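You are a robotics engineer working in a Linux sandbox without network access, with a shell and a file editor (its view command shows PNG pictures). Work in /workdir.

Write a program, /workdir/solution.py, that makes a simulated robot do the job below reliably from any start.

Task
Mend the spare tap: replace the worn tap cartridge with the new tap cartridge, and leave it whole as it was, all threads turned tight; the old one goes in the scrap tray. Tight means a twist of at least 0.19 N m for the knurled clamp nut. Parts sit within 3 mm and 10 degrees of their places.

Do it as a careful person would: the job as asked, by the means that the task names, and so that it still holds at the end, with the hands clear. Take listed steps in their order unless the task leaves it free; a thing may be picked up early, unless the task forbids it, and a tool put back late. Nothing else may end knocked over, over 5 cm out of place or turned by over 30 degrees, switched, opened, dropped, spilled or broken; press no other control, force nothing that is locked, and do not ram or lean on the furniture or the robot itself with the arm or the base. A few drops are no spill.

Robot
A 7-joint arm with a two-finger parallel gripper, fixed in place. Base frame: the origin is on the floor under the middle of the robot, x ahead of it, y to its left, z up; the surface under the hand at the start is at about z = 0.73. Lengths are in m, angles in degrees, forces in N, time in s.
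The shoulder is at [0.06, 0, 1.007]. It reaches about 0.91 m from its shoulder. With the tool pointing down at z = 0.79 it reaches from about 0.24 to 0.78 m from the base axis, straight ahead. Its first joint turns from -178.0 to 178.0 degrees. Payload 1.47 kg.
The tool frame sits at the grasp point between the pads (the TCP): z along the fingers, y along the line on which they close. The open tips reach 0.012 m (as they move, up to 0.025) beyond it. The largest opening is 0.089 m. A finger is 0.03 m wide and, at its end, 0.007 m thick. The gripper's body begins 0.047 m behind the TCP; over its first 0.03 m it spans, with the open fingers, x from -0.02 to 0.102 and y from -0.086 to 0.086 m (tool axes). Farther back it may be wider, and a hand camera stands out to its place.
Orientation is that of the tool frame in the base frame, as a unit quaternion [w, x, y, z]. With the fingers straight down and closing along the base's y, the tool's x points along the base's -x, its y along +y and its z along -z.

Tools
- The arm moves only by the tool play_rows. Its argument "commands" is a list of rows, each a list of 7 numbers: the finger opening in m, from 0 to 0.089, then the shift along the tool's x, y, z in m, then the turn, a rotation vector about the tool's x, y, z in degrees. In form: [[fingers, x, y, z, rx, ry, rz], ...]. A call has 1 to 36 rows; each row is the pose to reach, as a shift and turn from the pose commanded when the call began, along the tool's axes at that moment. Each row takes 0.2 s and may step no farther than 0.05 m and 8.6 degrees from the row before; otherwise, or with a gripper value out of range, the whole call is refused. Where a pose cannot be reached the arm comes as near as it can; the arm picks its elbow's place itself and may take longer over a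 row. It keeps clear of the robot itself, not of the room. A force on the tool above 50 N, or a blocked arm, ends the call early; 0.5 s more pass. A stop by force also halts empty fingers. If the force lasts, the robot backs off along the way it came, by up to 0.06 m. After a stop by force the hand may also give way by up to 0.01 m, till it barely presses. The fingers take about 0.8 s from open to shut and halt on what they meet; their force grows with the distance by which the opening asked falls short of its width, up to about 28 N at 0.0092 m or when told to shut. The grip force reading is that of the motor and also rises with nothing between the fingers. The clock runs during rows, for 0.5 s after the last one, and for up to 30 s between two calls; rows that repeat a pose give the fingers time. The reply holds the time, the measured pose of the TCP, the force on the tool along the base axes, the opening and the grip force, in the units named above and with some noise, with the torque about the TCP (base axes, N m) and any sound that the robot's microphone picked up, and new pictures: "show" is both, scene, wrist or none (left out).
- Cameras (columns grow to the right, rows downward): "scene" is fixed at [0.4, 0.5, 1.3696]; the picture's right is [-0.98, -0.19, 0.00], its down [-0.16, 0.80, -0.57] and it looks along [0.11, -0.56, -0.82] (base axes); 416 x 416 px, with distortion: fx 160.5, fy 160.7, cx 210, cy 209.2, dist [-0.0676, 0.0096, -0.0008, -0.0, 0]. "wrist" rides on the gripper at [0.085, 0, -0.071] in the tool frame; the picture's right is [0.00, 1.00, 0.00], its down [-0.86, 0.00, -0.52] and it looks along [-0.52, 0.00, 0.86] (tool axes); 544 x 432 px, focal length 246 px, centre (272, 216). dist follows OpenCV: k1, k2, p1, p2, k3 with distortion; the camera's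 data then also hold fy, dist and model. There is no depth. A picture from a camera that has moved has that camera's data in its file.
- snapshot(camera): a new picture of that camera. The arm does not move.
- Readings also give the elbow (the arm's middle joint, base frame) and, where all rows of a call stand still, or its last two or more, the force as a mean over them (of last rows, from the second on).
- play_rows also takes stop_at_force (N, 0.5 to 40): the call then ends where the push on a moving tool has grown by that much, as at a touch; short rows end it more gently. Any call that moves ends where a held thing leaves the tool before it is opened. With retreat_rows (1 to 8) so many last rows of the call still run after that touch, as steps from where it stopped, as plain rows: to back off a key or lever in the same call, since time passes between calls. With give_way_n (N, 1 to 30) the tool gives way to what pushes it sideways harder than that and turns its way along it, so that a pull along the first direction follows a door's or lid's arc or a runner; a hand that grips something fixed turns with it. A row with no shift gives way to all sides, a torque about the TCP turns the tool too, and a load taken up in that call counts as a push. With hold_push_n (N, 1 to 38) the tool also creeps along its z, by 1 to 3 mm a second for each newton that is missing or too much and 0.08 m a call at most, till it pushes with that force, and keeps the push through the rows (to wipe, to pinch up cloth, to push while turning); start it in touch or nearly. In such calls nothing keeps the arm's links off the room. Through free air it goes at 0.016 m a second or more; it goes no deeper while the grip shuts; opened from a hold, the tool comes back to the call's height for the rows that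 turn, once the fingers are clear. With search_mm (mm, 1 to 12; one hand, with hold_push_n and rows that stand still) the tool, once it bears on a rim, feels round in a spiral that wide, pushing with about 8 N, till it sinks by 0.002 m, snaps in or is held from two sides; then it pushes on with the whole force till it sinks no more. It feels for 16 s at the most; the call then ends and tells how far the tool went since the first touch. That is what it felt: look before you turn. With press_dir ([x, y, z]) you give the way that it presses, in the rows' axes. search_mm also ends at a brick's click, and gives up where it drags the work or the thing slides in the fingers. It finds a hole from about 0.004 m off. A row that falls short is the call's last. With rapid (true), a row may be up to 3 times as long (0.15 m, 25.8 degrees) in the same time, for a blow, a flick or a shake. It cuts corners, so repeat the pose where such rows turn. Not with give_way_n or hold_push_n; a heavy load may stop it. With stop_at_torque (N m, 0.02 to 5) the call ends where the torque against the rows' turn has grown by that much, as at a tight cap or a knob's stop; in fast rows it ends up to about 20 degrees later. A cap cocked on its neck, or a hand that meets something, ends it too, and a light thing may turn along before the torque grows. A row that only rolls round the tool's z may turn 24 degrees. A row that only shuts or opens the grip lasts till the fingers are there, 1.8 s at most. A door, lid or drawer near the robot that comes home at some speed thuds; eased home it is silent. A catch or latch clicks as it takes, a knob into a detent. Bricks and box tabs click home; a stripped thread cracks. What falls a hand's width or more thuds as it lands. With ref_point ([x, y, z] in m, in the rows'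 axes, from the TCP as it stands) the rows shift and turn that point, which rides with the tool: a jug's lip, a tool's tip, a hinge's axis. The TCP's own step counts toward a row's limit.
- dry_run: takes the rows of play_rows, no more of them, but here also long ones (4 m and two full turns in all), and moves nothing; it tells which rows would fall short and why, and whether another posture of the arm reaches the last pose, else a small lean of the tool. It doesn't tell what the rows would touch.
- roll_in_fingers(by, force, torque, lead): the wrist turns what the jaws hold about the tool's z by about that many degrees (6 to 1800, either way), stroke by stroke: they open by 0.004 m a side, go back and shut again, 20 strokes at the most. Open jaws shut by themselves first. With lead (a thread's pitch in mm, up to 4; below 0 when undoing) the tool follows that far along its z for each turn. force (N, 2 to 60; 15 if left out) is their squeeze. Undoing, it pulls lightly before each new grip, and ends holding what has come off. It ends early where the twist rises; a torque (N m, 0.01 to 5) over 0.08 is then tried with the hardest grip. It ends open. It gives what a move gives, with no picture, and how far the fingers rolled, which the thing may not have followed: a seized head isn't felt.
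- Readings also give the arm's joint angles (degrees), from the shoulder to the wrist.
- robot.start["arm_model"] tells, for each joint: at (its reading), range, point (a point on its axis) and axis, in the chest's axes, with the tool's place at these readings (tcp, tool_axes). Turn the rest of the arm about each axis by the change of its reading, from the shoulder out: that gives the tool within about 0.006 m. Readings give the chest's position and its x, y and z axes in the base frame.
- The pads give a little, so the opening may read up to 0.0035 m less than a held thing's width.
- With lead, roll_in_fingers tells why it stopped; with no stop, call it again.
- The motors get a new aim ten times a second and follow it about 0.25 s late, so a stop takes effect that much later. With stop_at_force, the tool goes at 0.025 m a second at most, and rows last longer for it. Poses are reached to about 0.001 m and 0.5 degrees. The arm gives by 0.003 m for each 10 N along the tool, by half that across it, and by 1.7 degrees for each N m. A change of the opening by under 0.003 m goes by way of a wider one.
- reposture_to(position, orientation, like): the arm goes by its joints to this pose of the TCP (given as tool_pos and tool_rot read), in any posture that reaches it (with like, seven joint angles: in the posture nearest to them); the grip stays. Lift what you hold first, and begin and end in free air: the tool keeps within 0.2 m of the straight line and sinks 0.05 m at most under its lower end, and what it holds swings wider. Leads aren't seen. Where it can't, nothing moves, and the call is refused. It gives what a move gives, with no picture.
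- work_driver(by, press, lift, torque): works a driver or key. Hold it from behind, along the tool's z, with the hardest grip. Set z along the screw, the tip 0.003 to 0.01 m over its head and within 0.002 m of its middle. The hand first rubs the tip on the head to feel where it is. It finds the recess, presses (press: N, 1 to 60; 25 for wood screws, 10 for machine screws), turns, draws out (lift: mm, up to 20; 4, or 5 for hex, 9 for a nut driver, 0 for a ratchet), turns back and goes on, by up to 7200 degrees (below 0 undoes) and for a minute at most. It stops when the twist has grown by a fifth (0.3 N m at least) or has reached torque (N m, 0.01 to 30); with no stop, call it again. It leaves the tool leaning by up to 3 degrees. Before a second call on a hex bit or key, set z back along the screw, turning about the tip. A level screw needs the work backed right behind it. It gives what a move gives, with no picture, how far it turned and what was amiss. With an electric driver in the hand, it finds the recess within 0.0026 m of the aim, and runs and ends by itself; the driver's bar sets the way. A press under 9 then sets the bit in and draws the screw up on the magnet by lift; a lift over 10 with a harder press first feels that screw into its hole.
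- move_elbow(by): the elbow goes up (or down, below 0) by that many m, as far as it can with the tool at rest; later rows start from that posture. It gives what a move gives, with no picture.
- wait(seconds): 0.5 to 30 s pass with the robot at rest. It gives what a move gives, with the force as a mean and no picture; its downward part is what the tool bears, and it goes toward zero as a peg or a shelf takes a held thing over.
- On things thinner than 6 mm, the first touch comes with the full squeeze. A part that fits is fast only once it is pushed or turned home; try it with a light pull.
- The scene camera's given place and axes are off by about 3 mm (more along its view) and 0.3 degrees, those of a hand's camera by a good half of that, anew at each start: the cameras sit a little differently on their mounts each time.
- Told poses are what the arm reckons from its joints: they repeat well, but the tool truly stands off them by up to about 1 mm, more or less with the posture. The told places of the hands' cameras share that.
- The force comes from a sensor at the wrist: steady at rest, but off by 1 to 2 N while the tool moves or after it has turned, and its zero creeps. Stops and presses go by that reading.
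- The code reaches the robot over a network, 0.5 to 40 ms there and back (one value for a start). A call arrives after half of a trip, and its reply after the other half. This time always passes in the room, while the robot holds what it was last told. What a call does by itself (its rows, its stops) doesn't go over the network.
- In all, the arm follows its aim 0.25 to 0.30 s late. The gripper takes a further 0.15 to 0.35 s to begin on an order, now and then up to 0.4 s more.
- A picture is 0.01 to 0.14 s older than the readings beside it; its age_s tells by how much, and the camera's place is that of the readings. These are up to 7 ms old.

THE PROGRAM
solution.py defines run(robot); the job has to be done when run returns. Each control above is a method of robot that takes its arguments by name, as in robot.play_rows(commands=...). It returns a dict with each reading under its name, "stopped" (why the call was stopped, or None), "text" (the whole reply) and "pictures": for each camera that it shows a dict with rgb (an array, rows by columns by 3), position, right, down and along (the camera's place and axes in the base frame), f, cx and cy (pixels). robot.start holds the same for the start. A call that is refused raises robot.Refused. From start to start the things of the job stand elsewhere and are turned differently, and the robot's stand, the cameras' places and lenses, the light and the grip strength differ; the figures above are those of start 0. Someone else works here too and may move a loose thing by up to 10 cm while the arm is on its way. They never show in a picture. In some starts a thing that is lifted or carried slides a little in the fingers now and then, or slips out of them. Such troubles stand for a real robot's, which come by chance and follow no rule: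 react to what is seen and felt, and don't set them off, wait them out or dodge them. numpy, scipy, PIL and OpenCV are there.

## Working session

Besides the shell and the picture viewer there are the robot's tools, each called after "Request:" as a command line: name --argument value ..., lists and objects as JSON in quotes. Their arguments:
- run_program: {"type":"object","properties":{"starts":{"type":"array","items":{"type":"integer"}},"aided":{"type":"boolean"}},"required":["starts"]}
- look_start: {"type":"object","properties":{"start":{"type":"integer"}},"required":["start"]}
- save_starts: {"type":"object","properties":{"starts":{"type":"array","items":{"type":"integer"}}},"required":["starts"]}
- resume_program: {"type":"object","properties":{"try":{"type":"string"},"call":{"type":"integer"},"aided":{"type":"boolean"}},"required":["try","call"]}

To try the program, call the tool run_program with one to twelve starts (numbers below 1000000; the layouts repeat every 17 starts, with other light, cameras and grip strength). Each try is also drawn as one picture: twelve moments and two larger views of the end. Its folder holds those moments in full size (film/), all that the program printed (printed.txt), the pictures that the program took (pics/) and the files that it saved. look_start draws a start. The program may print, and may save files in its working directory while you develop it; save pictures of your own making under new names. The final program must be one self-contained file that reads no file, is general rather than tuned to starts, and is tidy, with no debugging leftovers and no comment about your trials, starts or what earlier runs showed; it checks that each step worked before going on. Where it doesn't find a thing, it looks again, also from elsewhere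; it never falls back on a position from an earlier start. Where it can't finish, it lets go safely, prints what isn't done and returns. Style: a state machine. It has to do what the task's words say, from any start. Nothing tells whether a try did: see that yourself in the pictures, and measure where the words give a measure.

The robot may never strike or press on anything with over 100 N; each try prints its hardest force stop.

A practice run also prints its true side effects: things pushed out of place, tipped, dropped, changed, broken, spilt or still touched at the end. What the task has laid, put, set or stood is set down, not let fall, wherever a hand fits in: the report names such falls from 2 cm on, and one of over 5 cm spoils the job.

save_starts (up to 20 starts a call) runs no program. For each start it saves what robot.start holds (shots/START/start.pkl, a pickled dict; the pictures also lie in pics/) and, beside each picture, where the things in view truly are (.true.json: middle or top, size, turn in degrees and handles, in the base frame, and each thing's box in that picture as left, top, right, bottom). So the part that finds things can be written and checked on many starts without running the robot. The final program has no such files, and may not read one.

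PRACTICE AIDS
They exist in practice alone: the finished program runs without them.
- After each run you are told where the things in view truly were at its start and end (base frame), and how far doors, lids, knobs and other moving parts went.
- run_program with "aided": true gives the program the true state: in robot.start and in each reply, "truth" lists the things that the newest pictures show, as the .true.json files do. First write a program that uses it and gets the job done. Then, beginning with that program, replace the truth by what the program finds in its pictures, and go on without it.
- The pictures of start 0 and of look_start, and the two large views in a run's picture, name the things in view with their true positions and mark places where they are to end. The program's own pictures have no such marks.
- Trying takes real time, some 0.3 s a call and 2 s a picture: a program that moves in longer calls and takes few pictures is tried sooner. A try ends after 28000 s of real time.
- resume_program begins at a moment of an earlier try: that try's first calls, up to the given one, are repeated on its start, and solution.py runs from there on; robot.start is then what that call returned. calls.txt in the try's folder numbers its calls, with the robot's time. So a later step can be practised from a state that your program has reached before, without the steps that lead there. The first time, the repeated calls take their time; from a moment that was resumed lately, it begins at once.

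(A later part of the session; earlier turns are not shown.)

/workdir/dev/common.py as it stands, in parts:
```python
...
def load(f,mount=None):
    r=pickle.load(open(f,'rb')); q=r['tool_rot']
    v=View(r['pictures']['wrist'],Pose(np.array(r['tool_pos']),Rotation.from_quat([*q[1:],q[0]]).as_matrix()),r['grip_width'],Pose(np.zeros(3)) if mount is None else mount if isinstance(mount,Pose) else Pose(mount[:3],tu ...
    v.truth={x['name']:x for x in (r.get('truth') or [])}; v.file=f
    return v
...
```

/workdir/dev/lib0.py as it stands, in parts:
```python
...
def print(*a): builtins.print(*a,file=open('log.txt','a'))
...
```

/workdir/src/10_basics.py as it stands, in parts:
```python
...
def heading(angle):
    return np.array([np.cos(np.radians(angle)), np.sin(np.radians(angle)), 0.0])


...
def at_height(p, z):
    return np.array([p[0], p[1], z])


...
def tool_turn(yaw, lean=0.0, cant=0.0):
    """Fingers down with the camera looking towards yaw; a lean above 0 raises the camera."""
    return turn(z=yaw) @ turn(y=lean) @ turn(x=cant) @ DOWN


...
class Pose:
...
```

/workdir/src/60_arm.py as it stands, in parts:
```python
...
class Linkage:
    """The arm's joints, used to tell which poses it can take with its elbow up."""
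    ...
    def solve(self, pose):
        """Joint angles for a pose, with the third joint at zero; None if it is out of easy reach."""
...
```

```bash
cd /workdir; sed -n '108,150p;186,200p;216,236p;285,297p' runs/014_start10/log.txt | cut -c1-200
```

```text
== GRIP_ON_TAP clamp nut call 80 cpu 28
81 grip_on_tap/grip t159 415.5 399.6 805.5 a -105 -0 -0 F 0.1 0.0 -0.3 T -0.01 w64.4 J 35 111 -23 46 -11
82 grip_on_tap/travel t165 483.5 298.0 888.3 a 105 0 0 F 0.1 -0.1 0.1 T 0.0 w64.4 J 15 113 -4 53 113
83 grip_on_tap/reach_down/centre_on t165 484.0 299.0 888.7 a 105 0 0 F -0.1 -0.1 -0.1 T 0.0 w64.4 J 15 112 -4 53 113
84 grip_on_tap/reach_down/feel t168 483.8 298.7 849.1 a 105 0 0 F -0.2 0.1 -0.2 T 0.01 w64.4 J 14 115 -6 47 114
85 grip_on_tap/close_on/grip t170 485.0 299.1 849.2 a 105 -0 -0 F 1.9 -1.5 1.8 T 0.04 w40.9 J 14 115 -6 47 114
== UNSCREW clamp nut call 85 cpu 28
86 unscrew/roll t176 483.9 300.7 850.5 a -34 0 -0 F 0.2 2.2 -1.2 T 0.02 w40.9 J 51 113 -26 52 -91
87 unscrew/feel t177 483.9 300.7 850.5 a -34 0 -0 F 2.3 2.5 -0.2 T 0.01 w40.9 J 51 113 -26 52 -91 stopped in row 4: TOUCH
88 unscrew t178 483.9 300.7 850.5 a -34 0 -0 F 1.1 2.7 0.0 T -0.01 w40.9 J 51 113 -26 52 -91
89 unscrew/regrip/let_go/grip t179 484.3 299.0 850.5 a -35 0 -0 F 0.2 -0.1 0.2 T -0.01 w51.1 J 51 113 -26 51 -91
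90 unscrew/regrip/roll t182 484.3 298.8 851.0 a 124 -0 -0 F 0.7 0.6 1.2 T -0.02 w51.1 J 16 115 -6 47 96
91 unscrew/regrip/close_on/grip t184 484.9 299.6 851.2 a 124 -0 -0 F 2.6 2.8 2.6 T -0.04 w42.0 J 16 114 -6 47 96
92 unscrew/roll t190 484.6 300.2 851.9 a -16 0 0 F 1.2 1.9 0.2 T 0.01 w42.0 J 54 113 -28 53 -108
93 unscrew/feel t191 484.6 300.2 851.9 a -16 0 0 F 3.2 3.4 -0.4 T -0.03 w42.0 J 54 113 -28 53 -108 stopped in row 2: TOUCH
94 unscrew t191 484.6 300.2 851.9 a -16 -0 -0 F 3.0 3.3 -0.5 T -0.04 w42.0 J 54 113 -28 53 -108
95 unscrew/regrip/let_go/grip t193 484.5 300.2 851.9 a -16 -0 -0 F -0.1 -0.2 -0.1 T 0.0 w53.2 J 54 113 -28 53 -108
96 unscrew/regrip/roll t196 484.2 299.0 852.4 a 125 -0 -0 F 0.6 0.8 1.5 T -0.03 w53.2 J 16 115 -6 48 94
97 unscrew/regrip/close_on/grip t198 484.9 299.5 852.9 a 125 -0 -0 F 2.2 2.8 3.3 T -0.04 w40.9 J 16 114 -6 47 94
98 unscrew/roll t204 484.1 300.1 853.8 a -15 0 -0 F 1.8 2.0 0.1 T -0.02 w40.9 J 54 113 -28 53 -110
99 unscrew/feel t205 484.2 300.1 853.8 a -15 0 -0 F 1.0 0.8 0.5 T 0.0 w40.9 J 54 113 -28 53 -110 stopped in row 4: TOUCH
100 unscrew t206 484.1 300.1 853.8 a -15 0 -0 F 2.7 2.8 -0.8 T 0.01 w40.9 J 54 113 -28 53 -110
101 unscrew/regrip/let_go/grip t207 483.9 299.1 853.9 a -15 0 -0 F -0.1 0.4 -0.2 T 0.0 w51.4 J 54 113 -27 52 -110
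102 unscrew/regrip/roll t210 484.1 299.0 853.7 a 124 -0 -0 F 0.8 0.6 1.3 T -0.03 w51.1 J 16 114 -6 48 95
103 unscrew/regrip/close_on/grip t212 484.9 300.0 854.0 a 124 -0 -0 F 2.6 2.6 1.3 T -0.04 w42.3 J 16 114 -6 48 95
104 unscrew/roll t218 484.5 300.0 854.8 a -16 0 0 F 1.9 2.9 -1.6 T 0.01 w42.3 J 53 113 -27 52 -110
105 unscrew/feel t219 484.5 300.0 854.8 a -16 -0 -0 F 3.0 4.4 0.0 T 0.02 w42.3 J 53 113 -27 53 -110 stopped in row 4: TOUCH
106 unscrew t220 484.5 300.1 854.8 a -16 -0 -0 F 1.5 1.8 0.5 T -0.02 w42.3 J 53 113 -27 53 -110
107 unscrew/regrip/let_go/grip t222 484.5 300.0 854.7 a -16 -0 -0 F -0.1 0.0 0.2 T 0.01 w53.6 J 53 113 -27 53 -110
108 unscrew/regrip/roll t225 484.0 299.1 855.0 a 124 0 -0 F 0.4 0.8 1.4 T -0.04 w53.6 J 15 114 -6 48 95
109 unscrew/regrip/close_on/grip t227 485.0 299.8 855.6 a 124 -0 -0 F 2.3 2.9 2.8 T -0.05 w42.0 J 15 114 -6 48 95
110 unscrew/roll t233 484.7 300.1 856.5 a -16 0 0 F 1.2 2.3 0.1 T -0.02 w42.0 J 52 113 -26 52 -110
111 unscrew/feel t234 484.7 300.1 856.6 a -16 0 0 F 1.4 2.1 0.2 T 0.03 w42.0 J 52 113 -26 53 -110 stopped in row 3: TOUCH
112 unscrew t235 484.6 300.1 856.6 a -16 -0 -0 F 2.6 3.0 -0.5 T 0.0 w42.0 J 52 113 -26 53 -110
113 unscrew/regrip/let_go/grip t237 484.6 300.1 856.5 a -16 -0 -0 F 0.1 0.0 0.2 T 0.0 w53.2 J 52 113 -26 53 -110
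114 unscrew/regrip/roll t240 484.0 298.7 856.1 a 123 -0 -0 F 1.0 0.9 1.8 T -0.02 w53.2 J 15 114 -5 48 95
115 unscrew/regrip/close_on/grip t242 485.2 299.5 856.9 a 124 -0 -0 F 3.7 1.9 2.4 T -0.01 w41.3 J 15 114 -6 48 95
116 unscrew/roll t248 484.5 299.9 857.9 a -16 0 0 F 1.8 1.5 -0.2 T -0.03 w41.3 J 52 113 -25 52 -110
117 unscrew/feel t249 484.5 299.9 857.9 a -16 0 -0 F 3.6 3.4 -1.4 T 0.02 w41.3 J 52 113 -25 52 -110 stopped in row 3: TOUCH
118 unscrew t249 484.5 299.9 857.9 a -16 0 -0 F 2.9 2.8 -1.0 T 0.04 w41.3 J 52 113 -25 52 -110
119 unscrew/regrip/let_go/grip t251 484.5 299.9 857.9 a -17 0 -0 F 0.0 0.0 0.0 T 0.01 w52.5 J 51 113 -25 52 -110
120 unscrew/regrip/roll t254 484.6 298.3 858.0 a 123 -0 -0 F 1.1 0.9 1.0 T -0.02 w52.5 J 15 114 -5 48 96
121 unscrew/regrip/close_on/grip t256 485.2 299.1 858.5 a 123 -0 -0 F 4.5 2.5 0.9 T 0.0 w42.3 J 15 114 -5 48 96
157 unscrew/regrip/close_on/grip t342 484.8 299.9 867.9 a 119 0 -0 F 2.4 2.5 2.3 T -0.28 w41.3 J 12 114 -4 50 99
158 unscrew/roll t348 484.4 300.1 868.7 a -21 -0 0 F 1.5 1.2 0.7 T -0.35 w42.3 J 44 113 -19 52 -110
159 unscrew/feel t350 484.4 300.1 868.7 a -21 -0 0 F 2.8 2.5 0.0 T -0.38 w42.3 J 44 113 -19 52 -110 stopped in row 3: TOUCH
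160 unscrew t350 484.4 300.1 868.7 a -21 -0 0 F 2.7 2.7 -0.1 T -0.38 w42.3 J 44 113 -19 51 -110
161 unscrew/regrip/let_go/grip t351 484.0 299.0 868.6 a -21 -0 0 F 0.0 -0.1 0.1 T 0.01 w53.6 J 44 113 -19 52 -110
162 unscrew/regrip/roll t354 484.4 298.6 869.1 a 118 -0 -0 F 0.4 0.9 1.6 T -0.02 w53.6 J 11 113 -4 50 99
163 unscrew/regrip/close_on/grip t356 485.1 299.4 868.9 a 118 -0 -0 F 3.6 2.4 1.4 T -0.2 w41.3 J 11 113 -4 50 99
!! Trouble the clamp nut does not come off its thread
== RECOVER clamp nut call 163 cpu 28
164 recover/rest t359 485.1 299.4 868.9 a 118 -0 -0 F 3.5 2.4 1.2 T -0.21 w41.3 J 11 113 -4 50 99
165 recover/let_go/grip t360 483.6 299.0 868.8 a 118 -0 -0 F 0.6 0.8 1.2 T -0.02 w63.7 J 11 114 -4 50 99
166 recover/back_off t361 483.3 298.2 908.9 a 119 -0 0 F 0.7 0.7 1.1 T -0.03 w63.7 J 12 111 -3 56 98
== LOCATE clamp nut call 166 cpu 28
167 locate/look_for/grip t362 483.3 298.4 909.0 a 119 -0 0 F 0.6 0.7 1.0 T -0.03 w87.5 J 12 111 -3 56 98
168 locate/look_for/look_around/travel t364 484.1 298.0 969.7 a 96 0 0 F 0.5 0.8 0.8 T -0.01 w87.5 J 10 105 -2 65 120
== GRIP_ON_TAP clamp nut call 178 cpu 31
179 grip_on_tap/grip t396 484.0 298.0 891.4 a -144 -0 0 F 0.0 0.1 -0.1 T 0.0 w83.6 J 17 112 -5 54 3
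180 grip_on_tap/travel t400 483.3 299.1 894.8 a 105 -0 -0 F 0.0 0.2 -0.3 T 0.01 w83.6 J 5 112 -1 53 111
181 grip_on_tap/reach_down/centre_on t400 483.4 299.0 894.7 a 105 -0 -0 F -0.1 0.0 -0.4 T 0.01 w83.6 J 5 112 -1 53 110
182 grip_on_tap/reach_down/centre_on t401 483.4 299.0 894.7 a 105 -0 -0 F -0.1 -0.1 -0.3 T 0.01 w83.6 J 5 112 -1 53 110
183 grip_on_tap/reach_down/centre_on t402 484.4 298.7 894.7 a 105 -0 -0 F 0.0 -0.1 -0.5 T 0.01 w83.6 J 5 112 -1 53 110
184 grip_on_tap/reach_down/centre_on t403 484.0 300.0 894.7 a 105 -0 -0 F 0.0 0.0 -0.6 T 0.01 w83.6 J 5 112 -1 53 111
185 grip_on_tap/reach_down/feel t405 484.0 299.2 855.3 a 105 -0 -0 F -0.2 0.2 0.2 T 0.0 w83.6 J 5 115 -1 48 111
186 grip_on_tap/close_on/grip t407 484.9 299.6 855.8 a 105 0 -0 F 1.6 -1.5 2.5 T 0.02 w42.3 J 5 114 -2 48 111
== UNSCREW clamp nut call 186 cpu 31
187 unscrew/roll t413 485.0 299.7 856.8 a -35 -0 0 F 4.2 0.4 -1.0 T -0.02 w41.3 J 35 114 -15 49 -99
188 unscrew/feel t415 485.1 299.7 856.8 a -35 -0 0 F 1.1 -0.7 0.0 T 0.05 w41.3 J 35 114 -15 49 -99 stopped in row 4: TOUCH
189 unscrew t415 485.0 299.7 856.8 a -35 -0 0 F 4.3 1.2 -0.4 T 0.0 w41.3 J 35 114 -15 49 -99
190 unscrew/regrip/let_go/grip t417 484.9 299.7 856.7 a -35 -0 0 F -0.1 0.1 0.0 T 0.0 w52.5 J 35 114 -15 49 -99
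191 unscrew/regrip/roll t420 484.1 299.8 856.7 a 116 -0 -0 F 0.4 0.8 0.9 T -0.02 w52.5 J 5 114 -1 48 100
192 unscrew/regrip/close_on/grip t421 484.5 300.2 856.7 a 116 -0 -0 F 2.6 2.9 0.9 T -0.02 w41.3 J 5 114 -2 48 100
193 unscrew/roll t428 485.1 300.0 858.3 a -25 -0 0 F 2.2 0.9 -0.2 T -0.47 w42.0 J 36 114 -15 49 -109
194 unscrew/feel t429 485.2 299.9 858.3 a -25 0 0 F 0.8 0.0 0.0 T -0.32 w42.0 J 36 114 -15 49 -109 stopped in row 4: TOUCH
195 unscrew t430 485.2 299.9 858.3 a -25 0 0 F 2.8 2.1 -1.0 T -0.29 w42.0 J 36 114 -15 49 -109
196 unscrew/regrip/let_go/grip t431 484.2 299.0 858.3 a -24 0 0 F 0.3 0.0 -0.2 T 0.0 w53.2 J 36 114 -15 49 -110
197 unscrew/regrip/roll t434 483.9 299.0 857.9 a 116 -0 0 F 0.6 0.4 0.9 T -0.03 w53.2 J 4 114 -1 48 100
246 unscrew/regrip/close_on/grip t552 484.9 299.7 871.1 a 114 -0 -0 F 2.5 2.3 1.0 T -0.02 w41.3 J 3 113 -1 50 102
247 unscrew/roll t559 485.0 299.8 871.2 a -27 0 0 F 2.3 1.6 -0.9 T -0.52 w42.0 J 31 113 -11 51 -109
248 unscrew/feel t560 485.0 299.8 871.2 a -27 0 0 F 2.8 2.1 -0.1 T -0.4 w42.0 J 31 113 -11 51 -109 stopped in row 4: TOUCH
249 unscrew t561 485.0 299.8 871.2 a -27 0 0 F 2.9 2.0 0.0 T -0.39 w42.0 J 31 113 -11 51 -109
250 unscrew/regrip/let_go/grip t562 484.4 299.1 871.3 a -26 0 0 F 0.2 0.0 0.3 T 0.0 w53.2 J 32 113 -11 51 -110
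251 unscrew/regrip/roll t565 484.4 299.5 871.5 a 113 -0 -0 F 1.1 1.0 1.0 T -0.02 w53.2 J 3 113 -1 50 102
252 unscrew/regrip/close_on/grip t567 484.7 299.8 871.7 a 114 -0 -0 F 3.0 2.9 1.4 T -0.02 w41.3 J 3 113 -1 50 102
253 unscrew/roll t574 484.7 299.8 871.5 a -27 -0 0 F 2.1 1.6 -1.3 T -0.54 w41.6 J 31 113 -11 51 -109
254 unscrew/feel t576 483.8 299.5 877.8 a -26 -0 0 F -0.1 0.1 -0.8 T -0.01 w41.6 J 32 113 -11 51 -110
== PULL_OFF clamp nut call 254 cpu 32
255 pull_off/feel t579 484.0 299.7 892.3 a -27 -0 0 F -0.1 -0.2 -1.0 T 0.01 w41.6 J 32 112 -10 54 -110
256 pull_off/back_off t580 482.6 299.7 932.8 a -26 0 0 F 0.1 -0.2 -0.3 T 0.0 w41.6 J 33 109 -8 60 -112
== PUT_ASIDE clamp nut call 256 cpu 32
```

```bash
cd /workdir; cat dev/common.py; cat > /tmp/a.py <<'E'
import sys; sys.path.insert(0,'dev')
from common import *
import pickle
for s in range(17):
    st=pickle.load(open(f'shots/{s}/start.pkl','rb'))
    L=Linkage(st)
    out=[]
    for z in (0.76,0.80,0.845,0.95):
        ok=[r for r in np.arange(0.15,0.85,0.01) if L.solve(Pose(at_height(L.shoulder+r*heading(10),z),tool_turn(10-180))) is not None]
        out.append('%.2f-%.2f(%d)'%(min(ok),max(ok),len(ok)-round((max(ok)-min(ok))*100)-1))
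    print(s,L.shoulder.round(3),*out)
print(L.range.T); print(L.points); print(L.at)
E
python /tmp/a.py
```

```text
import glob,pickle,sys,os,time
exec(''.join(open(f).read() for f in sorted(glob.glob('/workdir/src/*.py'))))
from PIL import Image
np.set_printoptions(precision=4, suppress=True, linewidth=200)
def load(f,mount=None):
    r=pickle.load(open(f,'rb')); q=r['tool_rot']
    v=View(r['pictures']['wrist'],Pose(np.array(r['tool_pos']),Rotation.from_quat([*q[1:],q[0]]).as_matrix()),r['grip_width'],Pose(np.zeros(3)) if mount is None else mount if isinstance(mount,Pose) else Pose(mount[:3],turn(*mount[3:])))
    v.truth={x['name']:x for x in (r.get('truth') or [])}; v.file=f
    return v
def tile(ims,cols,out):
    H=max(i.shape[0] for i in ims);W=max(i.shape[1] for i in ims)
    m=np.zeros((-(-len(ims)//cols)*H,cols*W,3),np.uint8)
    for j,i in enumerate(ims): m[j//cols*H:j//cols*H+i.shape[0],j%cols*W:j%cols*W+i.shape[1]]=i if i.ndim==3 else i[...,None]
    Image.fromarray(m).save(f'/workdir/pics/{out}.png')
def u8(x,g=210): return np.clip(x*g,0,255).astype(np.uint8)
def calib(d,verbose=False):
    m=Pose(np.zeros(3)); vs=[load(f'{d}/{n}.pkl',m) for n in ('map1','top','h0','h90','h180') if os.path.exists(f'{d}/{n}.pkl')]+[load(sorted(glob.glob(d+'/h_grip*.pkl'),key=len)[0],m)]
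    T=np.array([*vs[0].truth['tap cover']['centre'][:2],0.886]); h=vs[0].truth['tap cover']['yaw']-90
    obs=[min(v.dot_pairs(),key=lambda p:np.linalg.norm(p.mean(0)-v.project(T))) for v in vs]
    def res(x):
        m.p=x[:3]*MM; m.R=turn(*x[3:6]); c=T+[x[6]*MM,x[7]*MM,0]; e=heading(h+x[8]-90)*x[9]*MM
        return np.concatenate([(v.project(np.array([c+e,c-e]))-o).ravel()/0.3 for v,o in zip(vs,obs)]+[x[:3]/2,x[3:6]/0.2])
    s=least_squares(res,np.r_[np.zeros(9),4]); r=res(s.x)
    if verbose: print(d,np.round(s.x,2),'rms px',np.round(np.sqrt(np.mean(r[:-6]**2))*0.3,2))
    return np.r_[m.p,turn_vector(m.R)]
SH={'h':(HANDLE,'tap handle'),'c':(COVER,'tap cover'),'n':(NUT,'knurled clamp nut'),'w':(WORN,'worn tap cartridge'),'k':(NEW,'tap cartridge')}
def tpose(v,c):
    x=v.truth.get(SH[c][1])
    if not x or x['tilt']>3: return None
    h=x['yaw']-90; p=at_height(x['centre'],x['foot_top_z'][0])-heading(h)*{'h':0.029,'w':0.0017,'k':0.0017}.get(c,0)
    return Pose(p,turn(z=h))
def crop(v,centre,half,size=400,pts=(),label='',gamma=0.7):
    c=v.project(centre); s=size/(2*half)
    M=np.array([[s,0,size/2-s*c[0]],[0,s,size/2-s*c[1]]])
    im=cv2.warpAffine(u8(v.rgb.clip(0)**gamma),M,(size,size),flags=cv2.INTER_CUBIC)
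    for P,col in pts:
        for q in P: cv2.circle(im,tuple(int(x) for x in np.round(((q-c)*s+size/2)*4)),4,col,-1,cv2.LINE_AA,2)
    cv2.putText(im,label,(3,12),0,0.42,(255,0,255),1)
    return im
def overlay(S,P,v,size=300,label='',k=0.9):
    X,N,I=outline(S,P,v); a=v.project(P.apply(S.points))
    return crop(v,P.apply((S.points.max(0)+S.points.min(0))/2),np.ptp(a,axis=0).max()*k,size,[(v.project(P.apply(X)),(0,255,0))],label)
def alltruth(d,names):
    tr={}
    for n in names: tr.update({x['name']:x for x in pickle.load(open(f'{d}/{n}.pkl','rb')).get('truth') or []})
    return tr
0 [ 0.06  -0.     1.007] 0.43-0.72(0) 0.43-0.72(0) 0.42-0.72(0) 0.38-0.69(0)
1 [0.06  0.    1.007] 0.43-0.72(0) 0.43-0.72(0) 0.42-0.72(0) 0.38-0.69(0)
2 [0.06  0.    1.007] 0.43-0.72(0) 0.43-0.72(0) 0.42-0.72(0) 0.38-0.69(0)
3 [0.06  0.    1.007] 0.43-0.72(0) 0.43-0.72(0) 0.42-0.72(0) 0.38-0.69(0)
4 [ 0.06  -0.     1.007] 0.43-0.72(0) 0.43-0.72(0) 0.42-0.72(0) 0.38-0.69(0)
5 [ 0.06  -0.     1.007] 0.43-0.72(0) 0.43-0.72(0) 0.42-0.72(0) 0.38-0.69(0)
6 [0.06  0.    1.007] 0.43-0.72(0) 0.43-0.72(0) 0.42-0.72(0) 0.38-0.69(0)
7 [0.06  0.    1.007] 0.43-0.72(0) 0.43-0.72(0) 0.42-0.72(0) 0.38-0.69(0)
8 [0.06  0.    1.007] 0.43-0.72(0) 0.43-0.72(0) 0.42-0.72(0) 0.38-0.69(0)
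9 [0.06  0.    1.007] 0.43-0.72(0) 0.43-0.72(0) 0.42-0.72(0) 0.38-0.69(0)
10 [0.06  0.    1.007] 0.43-0.72(0) 0.43-0.72(0) 0.42-0.72(0) 0.38-0.69(0)
11 [ 0.06  -0.     1.007] 0.43-0.72(0) 0.43-0.72(0) 0.42-0.72(0) 0.38-0.69(0)
12 [0.06  0.    1.007] 0.43-0.72(0) 0.43-0.72(0) 0.42-0.72(0) 0.38-0.69(0)
13 [0.06  0.    1.007] 0.43-0.72(0) 0.43-0.72(0) 0.42-0.72(0) 0.38-0.69(0)
14 [0.06  0.    1.007] 0.43-0.72(0) 0.43-0.72(0) 0.42-0.72(0) 0.38-0.69(0)
15 [ 0.06  -0.     1.007] 0.43-0.72(0) 0.43-0.72(0) 0.42-0.72(0) 0.38-0.69(0)
16 [0.06  0.    1.007] 0.43-0.72(0) 0.43-0.72(0) 0.42-0.72(0) 0.38-0.69(0)
[[-175. -116. -175.   -3. -175.  -95. -175.]
 [ 175.  118.  175.  181.  175.  178.  175.]]
[[ 0.06    0.      1.0073]
 [ 0.06    0.      1.0073]
 [ 0.0572 -0.0364  1.298 ]
 [ 0.0607  0.0156  1.3046]
 [ 0.0838  0.366   1.3073]
 [ 0.0838  0.366   1.3073]
 [ 0.0888  0.4418  1.2103]]
[ 85.65  -7.15   0.58 109.45   0.07  77.72 -93.81]
```

```bash
cd /workdir; sed -n '114,294p' runs/014_start10/log.txt | grep 'unscrew/roll\|unscrew/feel' | awk '{print $1,$2,$6,"yaw",$8,"F",$12,$13,$14,"T",$16,$17,$27,$28}' | paste - - ; echo; for s in 2 6; do sed -n '/== UNSCREW/,/== PULL_OFF/p' runs/014_start$s/log.txt | grep 'unscrew/roll\|unscrew/feel' | awk '{print $1,$2,$6,"yaw",$8,"F",$12,$13,$14,"T",$16,$17,$27,$28}' | paste - -; done
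```

```text
86 unscrew/roll 850.5 yaw -34 F 0.2 2.2 -1.2 T 0.02 w40.9  	87 unscrew/feel 850.5 yaw -34 F 2.3 2.5 -0.2 T 0.01 w40.9 4: TOUCH
92 unscrew/roll 851.9 yaw -16 F 1.2 1.9 0.2 T 0.01 w42.0  	93 unscrew/feel 851.9 yaw -16 F 3.2 3.4 -0.4 T -0.03 w42.0 2: TOUCH
98 unscrew/roll 853.8 yaw -15 F 1.8 2.0 0.1 T -0.02 w40.9  	99 unscrew/feel 853.8 yaw -15 F 1.0 0.8 0.5 T 0.0 w40.9 4: TOUCH
104 unscrew/roll 854.8 yaw -16 F 1.9 2.9 -1.6 T 0.01 w42.3  	105 unscrew/feel 854.8 yaw -16 F 3.0 4.4 0.0 T 0.02 w42.3 4: TOUCH
110 unscrew/roll 856.5 yaw -16 F 1.2 2.3 0.1 T -0.02 w42.0  	111 unscrew/feel 856.6 yaw -16 F 1.4 2.1 0.2 T 0.03 w42.0 3: TOUCH
116 unscrew/roll 857.9 yaw -16 F 1.8 1.5 -0.2 T -0.03 w41.3  	117 unscrew/feel 857.9 yaw -16 F 3.6 3.4 -1.4 T 0.02 w41.3 3: TOUCH
122 unscrew/roll 859.2 yaw -17 F -0.4 2.3 -1.2 T 0.04 w42.3  	123 unscrew/feel 862.6 yaw -17 F 0.4 1.0 -0.5 T 0.0 w42.3 8: TOUCH
128 unscrew/roll 861.4 yaw -17 F -1.2 1.3 1.1 T -0.27 w42.3  	129 unscrew/feel 861.4 yaw -17 F 1.1 3.5 -0.2 T -0.28 w42.3 2: TOUCH
134 unscrew/roll 862.5 yaw -19 F 0.6 2.8 -1.5 T -0.35 w42.3  	135 unscrew/feel 862.5 yaw -19 F 0.9 0.7 0.4 T -0.23 w42.3 4: TOUCH
140 unscrew/roll 864.1 yaw -19 F 1.5 2.1 -1.4 T -0.34 w42.3  	141 unscrew/feel 864.1 yaw -19 F 2.9 2.8 0.0 T -0.15 w42.3 4: TOUCH
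146 unscrew/roll 865.7 yaw -20 F 1.4 1.6 -1.4 T -0.37 w42.3  	147 unscrew/feel 865.7 yaw -20 F 2.6 2.2 -0.8 T -0.09 w42.3 4: TOUCH
152 unscrew/roll 867.4 yaw -21 F 2.4 2.0 -1.3 T -0.36 w42.3  	153 unscrew/feel 867.4 yaw -21 F 3.0 2.8 -0.3 T -0.37 w42.3 5: TOUCH
158 unscrew/roll 868.7 yaw -21 F 1.5 1.2 0.7 T -0.35 w42.3  	159 unscrew/feel 868.7 yaw -21 F 2.8 2.5 0.0 T -0.38 w42.3 3: TOUCH
187 unscrew/roll 856.8 yaw -35 F 4.2 0.4 -1.0 T -0.02 w41.3  	188 unscrew/feel 856.8 yaw -35 F 1.1 -0.7 0.0 T 0.05 w41.3 4: TOUCH
193 unscrew/roll 858.3 yaw -25 F 2.2 0.9 -0.2 T -0.47 w42.0  	194 unscrew/feel 858.3 yaw -25 F 0.8 0.0 0.0 T -0.32 w42.0 4: TOUCH
199 unscrew/roll 859.7 yaw -25 F 2.0 1.2 -0.1 T -0.49 w42.0  	200 unscrew/feel 859.8 yaw -25 F 0.8 0.4 0.1 T -0.31 w42.0 4: TOUCH
205 unscrew/roll 861.2 yaw -26 F 2.2 1.1 0.0 T -0.47 w42.0  	206 unscrew/feel 861.2 yaw -25 F 0.9 0.5 0.1 T -0.3 w42.0 4: TOUCH
211 unscrew/roll 862.6 yaw -25 F 1.7 0.8 0.4 T -0.46 w42.0  	212 unscrew/feel 862.6 yaw -25 F 1.2 0.0 0.4 T -0.3 w42.0 2: TOUCH
217 unscrew/roll 864.7 yaw -26 F 2.3 1.7 -0.7 T -0.49 w42.0  	218 unscrew/feel 864.7 yaw -26 F 2.7 3.0 -0.8 T -0.42 w42.0 4: TOUCH
223 unscrew/roll 866.3 yaw -26 F 1.6 1.3 -0.4 T -0.48 w42.0  	224 unscrew/feel 866.3 yaw -26 F 0.8 0.5 0.2 T -0.33 w42.0 4: TOUCH
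229 unscrew/roll 867.7 yaw -26 F 1.8 1.9 0.0 T -0.5 w42.0  	230 unscrew/feel 867.8 yaw -26 F 0.8 0.3 0.2 T -0.09 w42.0 4: TOUCH
235 unscrew/roll 869.2 yaw -27 F 1.4 1.5 0.3 T -0.5 w42.0  	236 unscrew/feel 869.2 yaw -27 F 1.1 0.5 0.5 T -0.31 w42.0 4: TOUCH
241 unscrew/roll 870.7 yaw -27 F 1.8 0.9 0.3 T -0.54 w42.0  	242 unscrew/feel 870.7 yaw -27 F 2.9 2.3 -0.9 T -0.34 w42.0 3: TOUCH
247 unscrew/roll 871.2 yaw -27 F 2.3 1.6 -0.9 T -0.52 w42.0  	248 unscrew/feel 871.2 yaw -27 F 2.8 2.1 -0.1 T -0.4 w42.0 4: TOUCH
253 unscrew/roll 871.5 yaw -27 F 2.1 1.6 -1.3 T -0.54 w41.6  	254 unscrew/feel 877.8 yaw -26 F -0.1 0.1 -0.8 T -0.01 w41.6  

92 unscrew/roll 849.8 yaw -66 F -2.6 1.7 0.0 T -0.04 w42.4  	93 unscrew/feel 849.8 yaw -66 F -0.8 1.0 -0.1 T 0.05 w42.4 5: TOUCH
98 unscrew/roll 851.2 yaw -46 F 0.0 0.3 0.0 T 0.02 w41.5  	99 unscrew/feel 851.2 yaw -46 F -0.4 0.1 -0.6 T 0.04 w41.5 5: TOUCH
104 unscrew/roll 852.1 yaw -44 F -2.0 1.9 0.3 T -0.03 w42.4  	105 unscrew/feel 852.1 yaw -44 F -0.7 1.1 0.0 T -0.01 w42.4 4: TOUCH
110 unscrew/roll 853.1 yaw -45 F -3.6 1.3 0.3 T -0.03 w41.5  	111 unscrew/feel 853.1 yaw -45 F -1.4 0.8 -0.7 T 0.04 w41.5 5: TOUCH
116 unscrew/roll 854.1 yaw -45 F -3.1 1.8 0.0 T -0.03 w41.5  	117 unscrew/feel 854.1 yaw -45 F -0.9 1.0 0.1 T 0.04 w41.5 5: TOUCH
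122 unscrew/roll 855.2 yaw -46 F -0.1 -0.2 0.1 T -0.05 w42.4  	123 unscrew/feel 855.2 yaw -46 F -0.4 0.1 -0.6 T 0.02 w42.4 5: TOUCH
128 unscrew/roll 855.9 yaw -46 F 0.0 -0.2 0.1 T 0.01 w41.5  	129 unscrew/feel 861.3 yaw -46 F 0.0 0.1 -0.8 T 0.0 w41.5  
93 unscrew/roll 849.8 yaw -32 F -2.8 -3.7 1.4 T 0.02 w41.2  	94 unscrew/feel 849.8 yaw -32 F -0.8 -0.5 -0.7 T 0.04 w41.2 6: TOUCH
99 unscrew/roll 850.7 yaw -17 F -3.7 -2.6 0.3 T 0.05 w41.8  	100 unscrew/feel 850.7 yaw -17 F -1.1 -0.7 -0.3 T -0.03 w41.8 5: TOUCH
105 unscrew/roll 852.7 yaw -17 F -1.4 0.5 2.1 T 0.04 w41.2  	106 unscrew/feel 852.7 yaw -17 F -0.5 0.2 -0.6 T -0.03 w41.2 7: TOUCH
111 unscrew/roll 854.1 yaw -18 F -2.5 -2.9 1.0 T 0.06 w42.5  	112 unscrew/feel 854.1 yaw -17 F -0.7 -0.5 -0.5 T 0.0 w42.5 6: TOUCH
117 unscrew/roll 855.8 yaw -18 F -3.0 -3.5 2.2 T 0.05 w41.8  	118 unscrew/feel 855.8 yaw -18 F -0.2 -0.6 -0.1 T 0.04 w41.8 4: TOUCH
123 unscrew/roll 857.3 yaw -19 F -2.7 -3.2 2.0 T 0.05 w41.2  	124 unscrew/feel 857.3 yaw -19 F -0.7 -1.0 -0.5 T -0.04 w41.2 6: TOUCH
129 unscrew/roll 858.0 yaw -18 F 0.2 0.0 -0.2 T 0.09 w42.5  	130 unscrew/feel 862.5 yaw -18 F 0.3 0.2 -0.7 T -0.01 w42.5  
```

```bash
cd /workdir; sed -n '336,361p;416,470p' runs/014_start10/log.txt | cut -c1-190
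```

```text
== FIND_KEY new cartridge call 281 cpu 40
282 find_key/grip t636 627.8 -14.1 851.9 a -180 0 -0 F 0.0 -0.2 0.0 T -0.01 w59.8 J -6 102 3 51 -3
283 find_key/look_around/travel t642 501.1 168.4 844.1 a -39 -0 -0 F -0.6 -0.6 -1.0 T 0.02 w59.8 J 17 126 -4 43 -116
284 find_key/look_around/look PIC
285 find_key/look_around/travel t647 501.9 168.1 864.5 a -159 0 0 F 0.2 -0.1 1.1 T -0.01 w59.8 J 6 125 -1 46 1
286 find_key/look_around/look PIC
287 find_key/look_around/travel t651 501.5 168.2 843.9 a 81 0 0 F -0.4 -0.4 -0.6 T 0.01 w59.8 J -3 126 1 43 119
288 find_key/look_around/look PIC
      fit 0.29 new cartridge 500.2 167.5 763.7 yaw -75 tilt 0 | err 0.2 -3.5 -0.3 yaw -177 truetilt 0 free 3 0.1s
      key None
289 find_key/look_around/travel t654 499.1 169.4 853.8 a 141 0 -0 F 0.0 0.1 -0.1 T -0.01 w59.8 J 1 126 0 44 60
290 find_key/look_around/look PIC
291 find_key/look_around/travel t659 500.1 170.0 845.2 a -99 -0 -0 F 0.0 0.3 3.6 T -0.02 w61.6 J 12 126 -3 43 -57
292 find_key/look_around/look PIC
293 find_key/look_around/travel t663 502.9 169.9 848.5 a -9 -1 0 F 3.7 -0.8 4.1 T -0.15 w60.5 J 21 126 -5 43 -145
294 find_key/look_around/look PIC
      key None
== STAND_UP new cartridge call 294 cpu 40
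295 stand_up/pinch/grip t667 501.9 170.1 848.1 a -9 -0 0 F 1.2 -0.2 5.0 T -0.05 w47.3 J 21 125 -5 44 -146
296 stand_up/pinch/travel t668 503.7 168.8 828.1 a -0 -0 0 F 0.7 -0.4 3.8 T -0.01 w47.9 J 21 126 -7 41 -153
297 stand_up/pinch/reach_down/centre_on t669 502.0 168.2 826.6 a 0 -0 0 F -0.1 -0.2 3.0 T 0.02 w47.9 J 21 126 -7 41 -153
298 stand_up/pinch/reach_down/centre_on t670 502.0 168.0 826.5 a 0 0 0 F 0.0 -0.1 2.9 T 0.01 w47.9 J 21 126 -7 41 -153
299 stand_up/pinch/reach_down/centre_on t670 501.4 167.2 825.9 a 0 -0 0 F 0.6 -0.3 2.6 T 0.0 w48.3 J 21 127 -7 40 -153
300 stand_up/pinch/reach_down/centre_on t671 501.4 167.1 825.9 a 0 -0 0 F 0.7 -0.1 2.6 T -0.01 w48.3 J 21 127 -7 40 -153
301 stand_up/pinch/reach_down/feel t672 501.8 166.6 824.5 a 0 -0 -0 F 1.9 -0.6 3.0 T -0.03 w47.9 J 21 127 -7 40 -153 stopped in row 3: TOUCH
!! Trouble the fingers met something on the way down
== FIND_KEY new cartridge call 343 cpu 58
344 find_key/grip t785 497.7 173.9 854.0 a 81 0 0 F -0.5 -0.3 -0.4 T 0.01 w59.5 J -128 125 -15 46 131
345 find_key/look_around/travel t786 497.4 170.2 843.8 a 81 0 0 F -0.2 -0.3 -0.3 T 0.01 w59.5 J -129 126 -17 45 132
346 find_key/look_around/look PIC
347 find_key/look_around/travel t791 497.9 169.7 853.6 a -159 -0 0 F -0.1 -0.1 0.2 T -0.01 w59.5 J -107 124 -34 52 25
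348 find_key/look_around/look PIC
349 find_key/look_around/travel t796 498.0 169.5 843.9 a -40 -0 0 F -0.4 -0.7 -1.1 T 0.02 w59.5 J -95 122 -56 65 -80
350 find_key/look_around/look PIC
      fit 0.45 new cartridge 499.0 171.1 763.7 yaw 107 tilt 0 | err -1.0 0.1 -0.3 yaw 5 truetilt 0 free 3 0.1s
      key None
351 find_key/look_around/travel t798 498.0 170.4 843.6 a -9 0 0 F -0.7 -1.0 -1.6 T 0.03 w59.5 J -93 121 -60 69 -108
352 find_key/look_around/look PIC
353 find_key/look_around/travel t802 497.7 170.0 843.4 a -99 0 0 F 0.0 -0.1 -0.4 T 0.02 w59.5 J -101 123 -47 58 -26
354 find_key/look_around/look PIC
355 find_key/look_around/travel t807 497.9 170.5 853.6 a 141 0 0 F -0.2 0.1 0.1 T 0.0 w59.5 J -117 125 -22 48 77
356 find_key/look_around/look PIC
      key new cartridge 499.2 171.1 763.7 yaw 98 tilt 0 | err -0.8 0.1 -0.3 yaw -4 truetilt 0
== PICK_UP new cartridge call 356 cpu 59
357 pick_up/grip t808 497.7 170.5 853.5 a 141 0 0 F -0.1 0.1 0.1 T 0.01 w29.7 J -117 125 -22 48 77
358 pick_up/travel t811 498.3 169.8 846.5 a 98 0 0 F -0.3 -0.2 -0.1 T 0.02 w29.7 J -126 125 -18 45 116
359 pick_up/look PIC
      fit 0.48 new cartridge 499.2 170.5 763.7 yaw 98 tilt 0 | err -0.8 -0.5 -0.3 yaw -4 truetilt 0 free 2 0.0s
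360 pick_up t811 498.2 169.8 841.7 a 98 0 0 F -0.3 0.0 -0.2 T 0.01 w29.7 J -126 126 -19 45 117
361 pick_up/reach_down/centre_on t812 498.6 168.6 841.3 a 98 0 0 F -0.2 -0.3 -0.4 T 0.01 w29.7 J -126 126 -19 45 117
362 pick_up/reach_down/centre_on t813 498.6 168.8 841.4 a 98 0 0 F -0.1 -0.3 -0.4 T 0.0 w29.7 J -126 126 -19 45 117
363 pick_up/reach_down/centre_on t814 498.6 168.8 841.4 a 98 0 0 F -0.2 -0.3 -0.4 T 0.02 w29.7 J -126 126 -19 45 117
364 pick_up/reach_down/centre_on t814 500.3 169.1 841.6 a 98 0 0 F -0.3 0.0 -0.1 T 0.01 w29.7 J -126 125 -19 45 117
365 pick_up/reach_down/feel t817 500.0 168.7 802.4 a 98 0 0 F -0.1 -0.1 -0.1 T 0.0 w29.7 J -131 126 -27 41 122
366 pick_up/look PIC
367 pick_up/close_on/grip t818 500.0 168.8 802.4 a 98 0 0 F 0.0 0.0 -0.1 T -0.01 w8.0 J -130 126 -27 41 122
== SEAT new cartridge call 367 cpu 59
368 seat/travel t823 483.4 299.5 928.8 a 179 -0 0 F 0.3 0.2 0.0 T -0.01 w8.0 J -109 107 -28 65 56
369 seat/feel t824 484.3 300.4 922.9 a 179 -0 0 F 0.1 0.1 -0.4 T 0.0 w8.0 J -110 108 -29 64 57 stopped in row 4: TOUCH
370 seat t842 488.2 301.4 916.5 a 179 -0 0 F 1.1 -1.5 8.1 T 0.01 w8.0 J -110 107 -31 64 58 the tool went since the first touch: [0.0036, 0.0011, -0.0035]
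371 seat/roll t844 487.7 301.4 916.8 a 169 -0 0 F 0.6 -1.4 5.0 T 0.01 w8.0 J -112 107 -29 64 66
372 seat/roll t847 486.9 301.4 917.0 a -171 -0 -0 F 1.9 0.2 3.4 T 0.0 w8.0 J -108 107 -33 65 49
373 seat/roll t852 487.2 300.8 917.0 a 154 -0 0 F 1.5 -1.4 3.5 T 0.01 w8.0 J -113 108 -27 63 80
374 seat/roll t860 486.5 301.4 915.3 a -156 -0 0 F -0.4 -0.5 -0.1 T 0.0 w8.0 J -104 107 -37 67 37
!! Trouble the new cartridge does not go home
== RECOVER new cartridge call 374 cpu 59
375 recover/rest t862 486.6 301.7 915.5 a -156 -0 0 F 0.1 -0.3 -0.2 T -0.01 w8.0 J -104 107 -37 67 37
376 recover/back_off t863 486.7 302.0 925.5 a -156 -0 0 F 0.0 0.0 -0.2 T 0.0 w8.0 J -103 106 -36 69 36
== STAND_UP new cartridge call 376 cpu 59
377 stand_up/upend/set_down/travel t867 472.0 199.1 827.8 a -156 0 0 F 0.2 -0.2 0.2 T 0.0 w8.0 J -104 127 -44 52 33
378 stand_up/upend/set_down/feel t871 473.2 198.9 802.5 a -156 0 0 F -0.1 -0.1 0.0 T 0.0 w8.0 J -109 127 -48 49 35 stopped in row 15: TOUCH
379 stand_up/upend/let_go/grip t872 473.1 198.9 802.5 a -156 0 0 F -0.3 -0.1 -0.1 T 0.0 w30.1 J -109 127 -48 49 35
380 stand_up/confirm_resting t873 472.9 199.3 847.8 a -156 0 -0 F 0.1 -0.1 -0.1 T -0.01 w30.1 J -100 126 -42 54 32
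381 stand_up/confirm_resting/look PIC
      fit 0.38 new cartridge 470.5 197.6 763.7 yaw -160 tilt 0 | err -0.5 -0.4 -0.3 yaw -4 truetilt 0 free 3 0.1s
== DECIDE new cartridge call 381 cpu 59
== FIND_KEY new cartridge call 381 cpu 59
382 find_key/grip t875 472.8 199.5 847.6 a -156 0 0 F 0.1 0.1 -0.2 T -0.01 w59.8 J -100 126 -42 54 32
383 find_key/look_around/travel t879 472.0 198.4 844.8 a 86 0 0 F -0.3 -0.4 -0.9 T 0.01 w59.8 J -120 128 -18 45 133
384 find_key/look_around/look PIC
385 find_key/look_around/travel t884 472.2 198.8 845.0 a -154 -0 0 F 0.0 -0.3 -0.4 T 0.0 w59.8 J -100 126 -43 55 31
```

```bash
cd /workdir; sed -n '499,514p;620,676p' runs/014_start10/log.txt | cut -c1-250
```

```text
== CHECK_SEAT new cartridge call 408 cpu 60
409 check_seat/top_on_tap t920 483.3 299.4 911.7 a 180 -0 -0 F 0.0 -0.1 -0.2 T 0.0 w30.1 J -108 109 -33 64 58
410 check_seat/top_on_tap/grip t921 483.1 299.7 911.7 a 179 -0 0 F 0.0 -0.3 -0.2 T -0.01 w0.0 J -108 109 -33 64 59
411 check_seat/top_on_tap/feel t922 483.1 298.1 911.4 a 179 -0 -0 F 0.0 0.2 0.0 T 0.0 w0.0 J -108 109 -33 64 58
412 check_seat/top_on_tap/feel t926 484.2 298.5 900.2 a 179 -0 -0 F -0.1 -0.1 0.5 T 0.01 w0.0 J -109 110 -34 63 59 stopped in row 15: TOUCH
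413 check_seat/top_on_tap t926 483.2 298.0 911.7 a 179 -0 -0 F -0.3 0.1 -0.2 T 0.0 w0.0 J -107 109 -33 64 59
== DECIDE clamp nut call 413 cpu 60
== PICK_UP clamp nut call 413 cpu 60
414 pick_up/grip t928 483.1 298.2 911.6 a 179 -0 -0 F -0.1 0.0 -0.1 T -0.01 w64.0 J -107 109 -33 64 59
415 pick_up/travel t932 446.8 443.2 810.5 a -103 -0 0 F -0.4 -0.6 -0.8 T 0.0 w64.0 J -89 92 -82 90 11 out of reach, approached as far as the arm can: row 18 (row 18: joint 1 at its end (1 is at the shoulder); short by 0.01 m and 4.0 degrees)
!! Trouble the arm did not get there: out of reach
== RECOVER clamp nut call 415 cpu 60
416 recover/rest t934 446.5 443.3 810.8 a -103 -0 0 F -0.5 -0.3 -0.4 T 0.0 w64.0 J -89 92 -82 90 11
417 recover/back_off t935 446.4 443.5 812.2 a -103 -0 0 F -0.3 -0.2 -0.3 T 0.01 w64.0 J -89 92 -82 90 11
418 recover/back_off/straighten/travel t940 334.9 316.2 1060.4 a -131 0 -0 F 0.1 -0.2 0.0 T 0.0 w64.0 J -57 108 -55 109 47
419 recover/back_off/straighten/reposture t942 336.1 316.5 1059.7 a -131 -0 0 F -0.1 -0.3 0.1 T 0.01 w64.0 J 0 113 0 77 0
== CHECK_SEAT cover call 505 cpu 69
506 check_seat/top_on_tap t1148 484.2 300.1 890.6 a -145 0 0 F -0.2 -0.1 0.1 T -0.01 w70.3 J 15 112 -4 52 4
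507 check_seat/top_on_tap/grip t1149 484.1 300.4 890.8 a -145 0 0 F -0.1 -0.1 -0.2 T -0.01 w22.4 J 15 112 -4 53 4
508 check_seat/top_on_tap/feel t1150 483.8 299.2 890.8 a -145 0 0 F 0.0 -0.1 0.2 T 0.0 w22.4 J 15 113 -4 52 4
509 check_seat/top_on_tap/feel t1153 483.9 299.1 878.8 a -145 0 0 F 0.1 0.0 0.5 T 0.01 w22.4 J 15 113 -5 51 4 stopped in row 14: TOUCH
510 check_seat/top_on_tap t1154 483.6 298.7 890.5 a -145 0 0 F -0.3 -0.1 -0.6 T 0.0 w22.4 J 15 113 -4 52 3
== DECIDE handle call 510 cpu 69
== PICK_UP handle call 510 cpu 69
511 pick_up/grip t1156 483.8 298.9 890.8 a -145 0 0 F -0.1 0.4 -0.1 T 0.0 w62.3 J 15 113 -4 52 3
512 pick_up/travel t1160 482.1 445.2 804.9 a -61 0 0 F -3.3 -3.4 3.9 T -0.05 w64.8 J 26 90 -21 52 -60 heard: pop
513 pick_up/look PIC
      fit 0.57 handle 496.0 420.2 742.8 yaw -61 tilt 0 | err -1.0 -0.8 -0.2 yaw -1 truetilt 0 free 3 0.0s
514 pick_up t1161 482.7 446.0 800.4 a -60 -0 1 F -2.1 -2.6 4.8 T -0.03 w65.5 J 25 90 -21 52 -60
515 pick_up/reach_down/centre_on t1162 482.4 445.9 800.6 a -60 -0 1 F -0.1 -1.1 4.6 T 0.01 w66.1 J 25 90 -21 52 -60
516 pick_up/reach_down/centre_on t1163 482.4 445.9 800.7 a -60 -0 1 F -0.1 -1.1 4.9 T 0.01 w65.5 J 25 90 -21 52 -60
517 pick_up/reach_down/centre_on t1164 482.4 445.9 800.7 a -60 -0 1 F -0.1 -1.1 4.7 T 0.0 w65.5 J 25 90 -21 52 -60
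518 pick_up/reach_down/centre_on t1164 482.2 446.1 801.2 a -60 -0 1 F 0.0 -0.9 4.9 T 0.01 w65.5 J 26 90 -21 52 -60
519 pick_up/reach_down/feel t1166 482.8 446.7 797.9 a -60 -0 1 F -1.6 -2.6 5.3 T -0.05 w65.5 J 25 91 -22 50 -59 stopped in row 4: TOUCH
!! Trouble the fingers met something on the way down
== RECOVER handle call 519 cpu 69
520 recover/rest t1168 482.8 446.7 798.1 a -60 -0 1 F -1.7 -2.5 5.5 T -0.05 w65.5 J 25 91 -22 50 -59
521 recover/back_off t1169 482.8 446.8 798.1 a -60 -0 1 F -1.7 -2.6 5.4 T -0.06 w65.5 J 25 91 -22 50 -59
== LOCATE handle call 521 cpu 69
522 locate/look_for/grip t1175 476.9 448.7 803.4 a -60 -0 3 F -13.2 -7.5 11.9 T -0.09 w82.3 J 25 93 -22 49 -58
523 locate/look_for/look_around/travel t1178 484.1 446.5 967.0 a -14 1 -0 F -0.4 -0.2 -0.9 T 0.02 w87.8 J 37 75 -20 77 -108
524 locate/look_for/look_around/look PIC
525 locate/look_for/look_around/travel t1182 483.6 446.2 967.4 a -134 -1 -0 F 0.5 0.3 0.8 T -0.01 w87.8 J 17 76 -8 75 5
526 locate/look_for/look_around/look PIC
527 locate/look_for/look_around/travel t1187 484.0 446.1 967.4 a 106 -0 0 F 0.5 0.3 0.3 T -0.01 w87.8 J -1 76 1 74 119
528 locate/look_for/look_around/look PIC
      fit 0.24 handle 775.1 479.3 745.1 yaw -77 tilt 90 | err 278.1 58.3 2.1 yaw -17 truetilt 0 free 3 1.1s
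      fit 0.46 handle 495.8 419.8 742.8 yaw -60 tilt 0 | err -1.2 -1.2 -0.2 yaw -0 truetilt 0 free 3 2.4s
      fit 0.16 handle 337.7 268.1 745.1 yaw -88 tilt 90 | err -159.3 -152.9 2.1 yaw -28 truetilt 0 free 3 2.5s
      fit 0.26 handle 470.1 739.2 742.8 yaw 1 tilt 180 | err -26.9 318.2 -0.2 yaw 61 truetilt 0 free 3 0.9s
529 locate/look_for/inspect/look_around/travel t1196 482.3 445.3 842.9 a 106 -0 0 F 0.3 0.5 0.5 T -0.01 w87.8 J -1 88 1 56 119
530 locate/look_for/inspect/look_around/look PIC
531 locate/look_for/inspect/look_around/travel t1201 481.8 444.8 843.0 a -134 -1 0 F 0.7 0.3 0.7 T -0.02 w87.8 J 20 88 -14 58 8
532 locate/look_for/inspect/look_around/look PIC
533 locate/look_for/inspect/look_around/travel t1205 482.3 445.0 842.8 a -14 1 -1 F -0.2 -0.3 -0.8 T 0.02 w87.8 J 42 86 -31 62 -101
534 locate/look_for/inspect/look_around/look PIC
      fit 0.35 handle 495.7 419.5 742.8 yaw -61 tilt 0 | err -1.3 -1.5 -0.2 yaw -1 truetilt 0 free 3 2.4s
      fit 0.35 handle 495.7 419.5 742.8 yaw -61 tilt 0 | err -1.3 -1.5 -0.2 yaw -1 truetilt 0 free 3 2.5s
      fit 0.16 handle 506.6 413.8 742.8 yaw -61 tilt 180 | err 9.6 -7.2 -0.2 yaw -1 truetilt 0 free 3 2.6s
      fit 0.10 handle 492.6 423.0 745.1 yaw 96 tilt 90 | err -4.4 2.0 2.1 yaw 156 truetilt 0 free 3 2.4s
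      fit 0.39 handle 495.9 419.6 742.3 yaw -61 tilt 2 | err -1.1 -1.4 -0.7 yaw -1 truetilt 0 free 6 7.8s
== DECIDE handle call 534 cpu 94
== PICK_UP handle call 534 cpu 94
535 pick_up/grip t1224 482.2 444.9 842.7 a -14 1 -1 F -0.5 -0.3 -1.0 T 0.01 w61.9 J 42 86 -31 62 -101
536 pick_up/travel t1227 469.0 456.3 805.9 a -59 0 0 F -14.7 8.9 7.2 T 0.58 w62.3 J 32 90 -26 54 -57
537 pick_up/look PIC
      fit 0.53 handle 495.8 420.3 742.8 yaw -61 tilt 0 | err -1.2 -0.7 -0.2 yaw -1 truetilt 0 free 3 0.0s
538 pick_up t1228 469.4 456.4 805.3 a -59 0 1 F -17.3 4.6 13.3 T 0.44 w62.3 J 32 90 -27 53 -56
539 pick_up/reach_down/centre_on t1229 470.0 456.1 805.3 a -58 0 1 F -23.3 9.2 14.0 T 0.7 w61.9 J 32 91 -27 53 -57
540 pick_up/reach_down/centre_on t1230 470.6 455.2 805.3 a -57 0 1 F -28.1 14.0 13.4 T 0.99 w61.6 J 33 91 -27 53 -58
541 pick_up/reach_down/centre_on t1232 469.8 454.1 806.0 a -56 0 1 F -5.3 -2.7 3.6 T 0.0 w61.9 J 33 92 -27 52 -59 stopped in row 3: the arm was blocked (hand on something outside)
!! Trouble the arm did not get there: stopped in row 3: the arm was blocked (hand on something outside); the commanded pose is now the measured one
== RECOVER handle call 541 cpu 94
```

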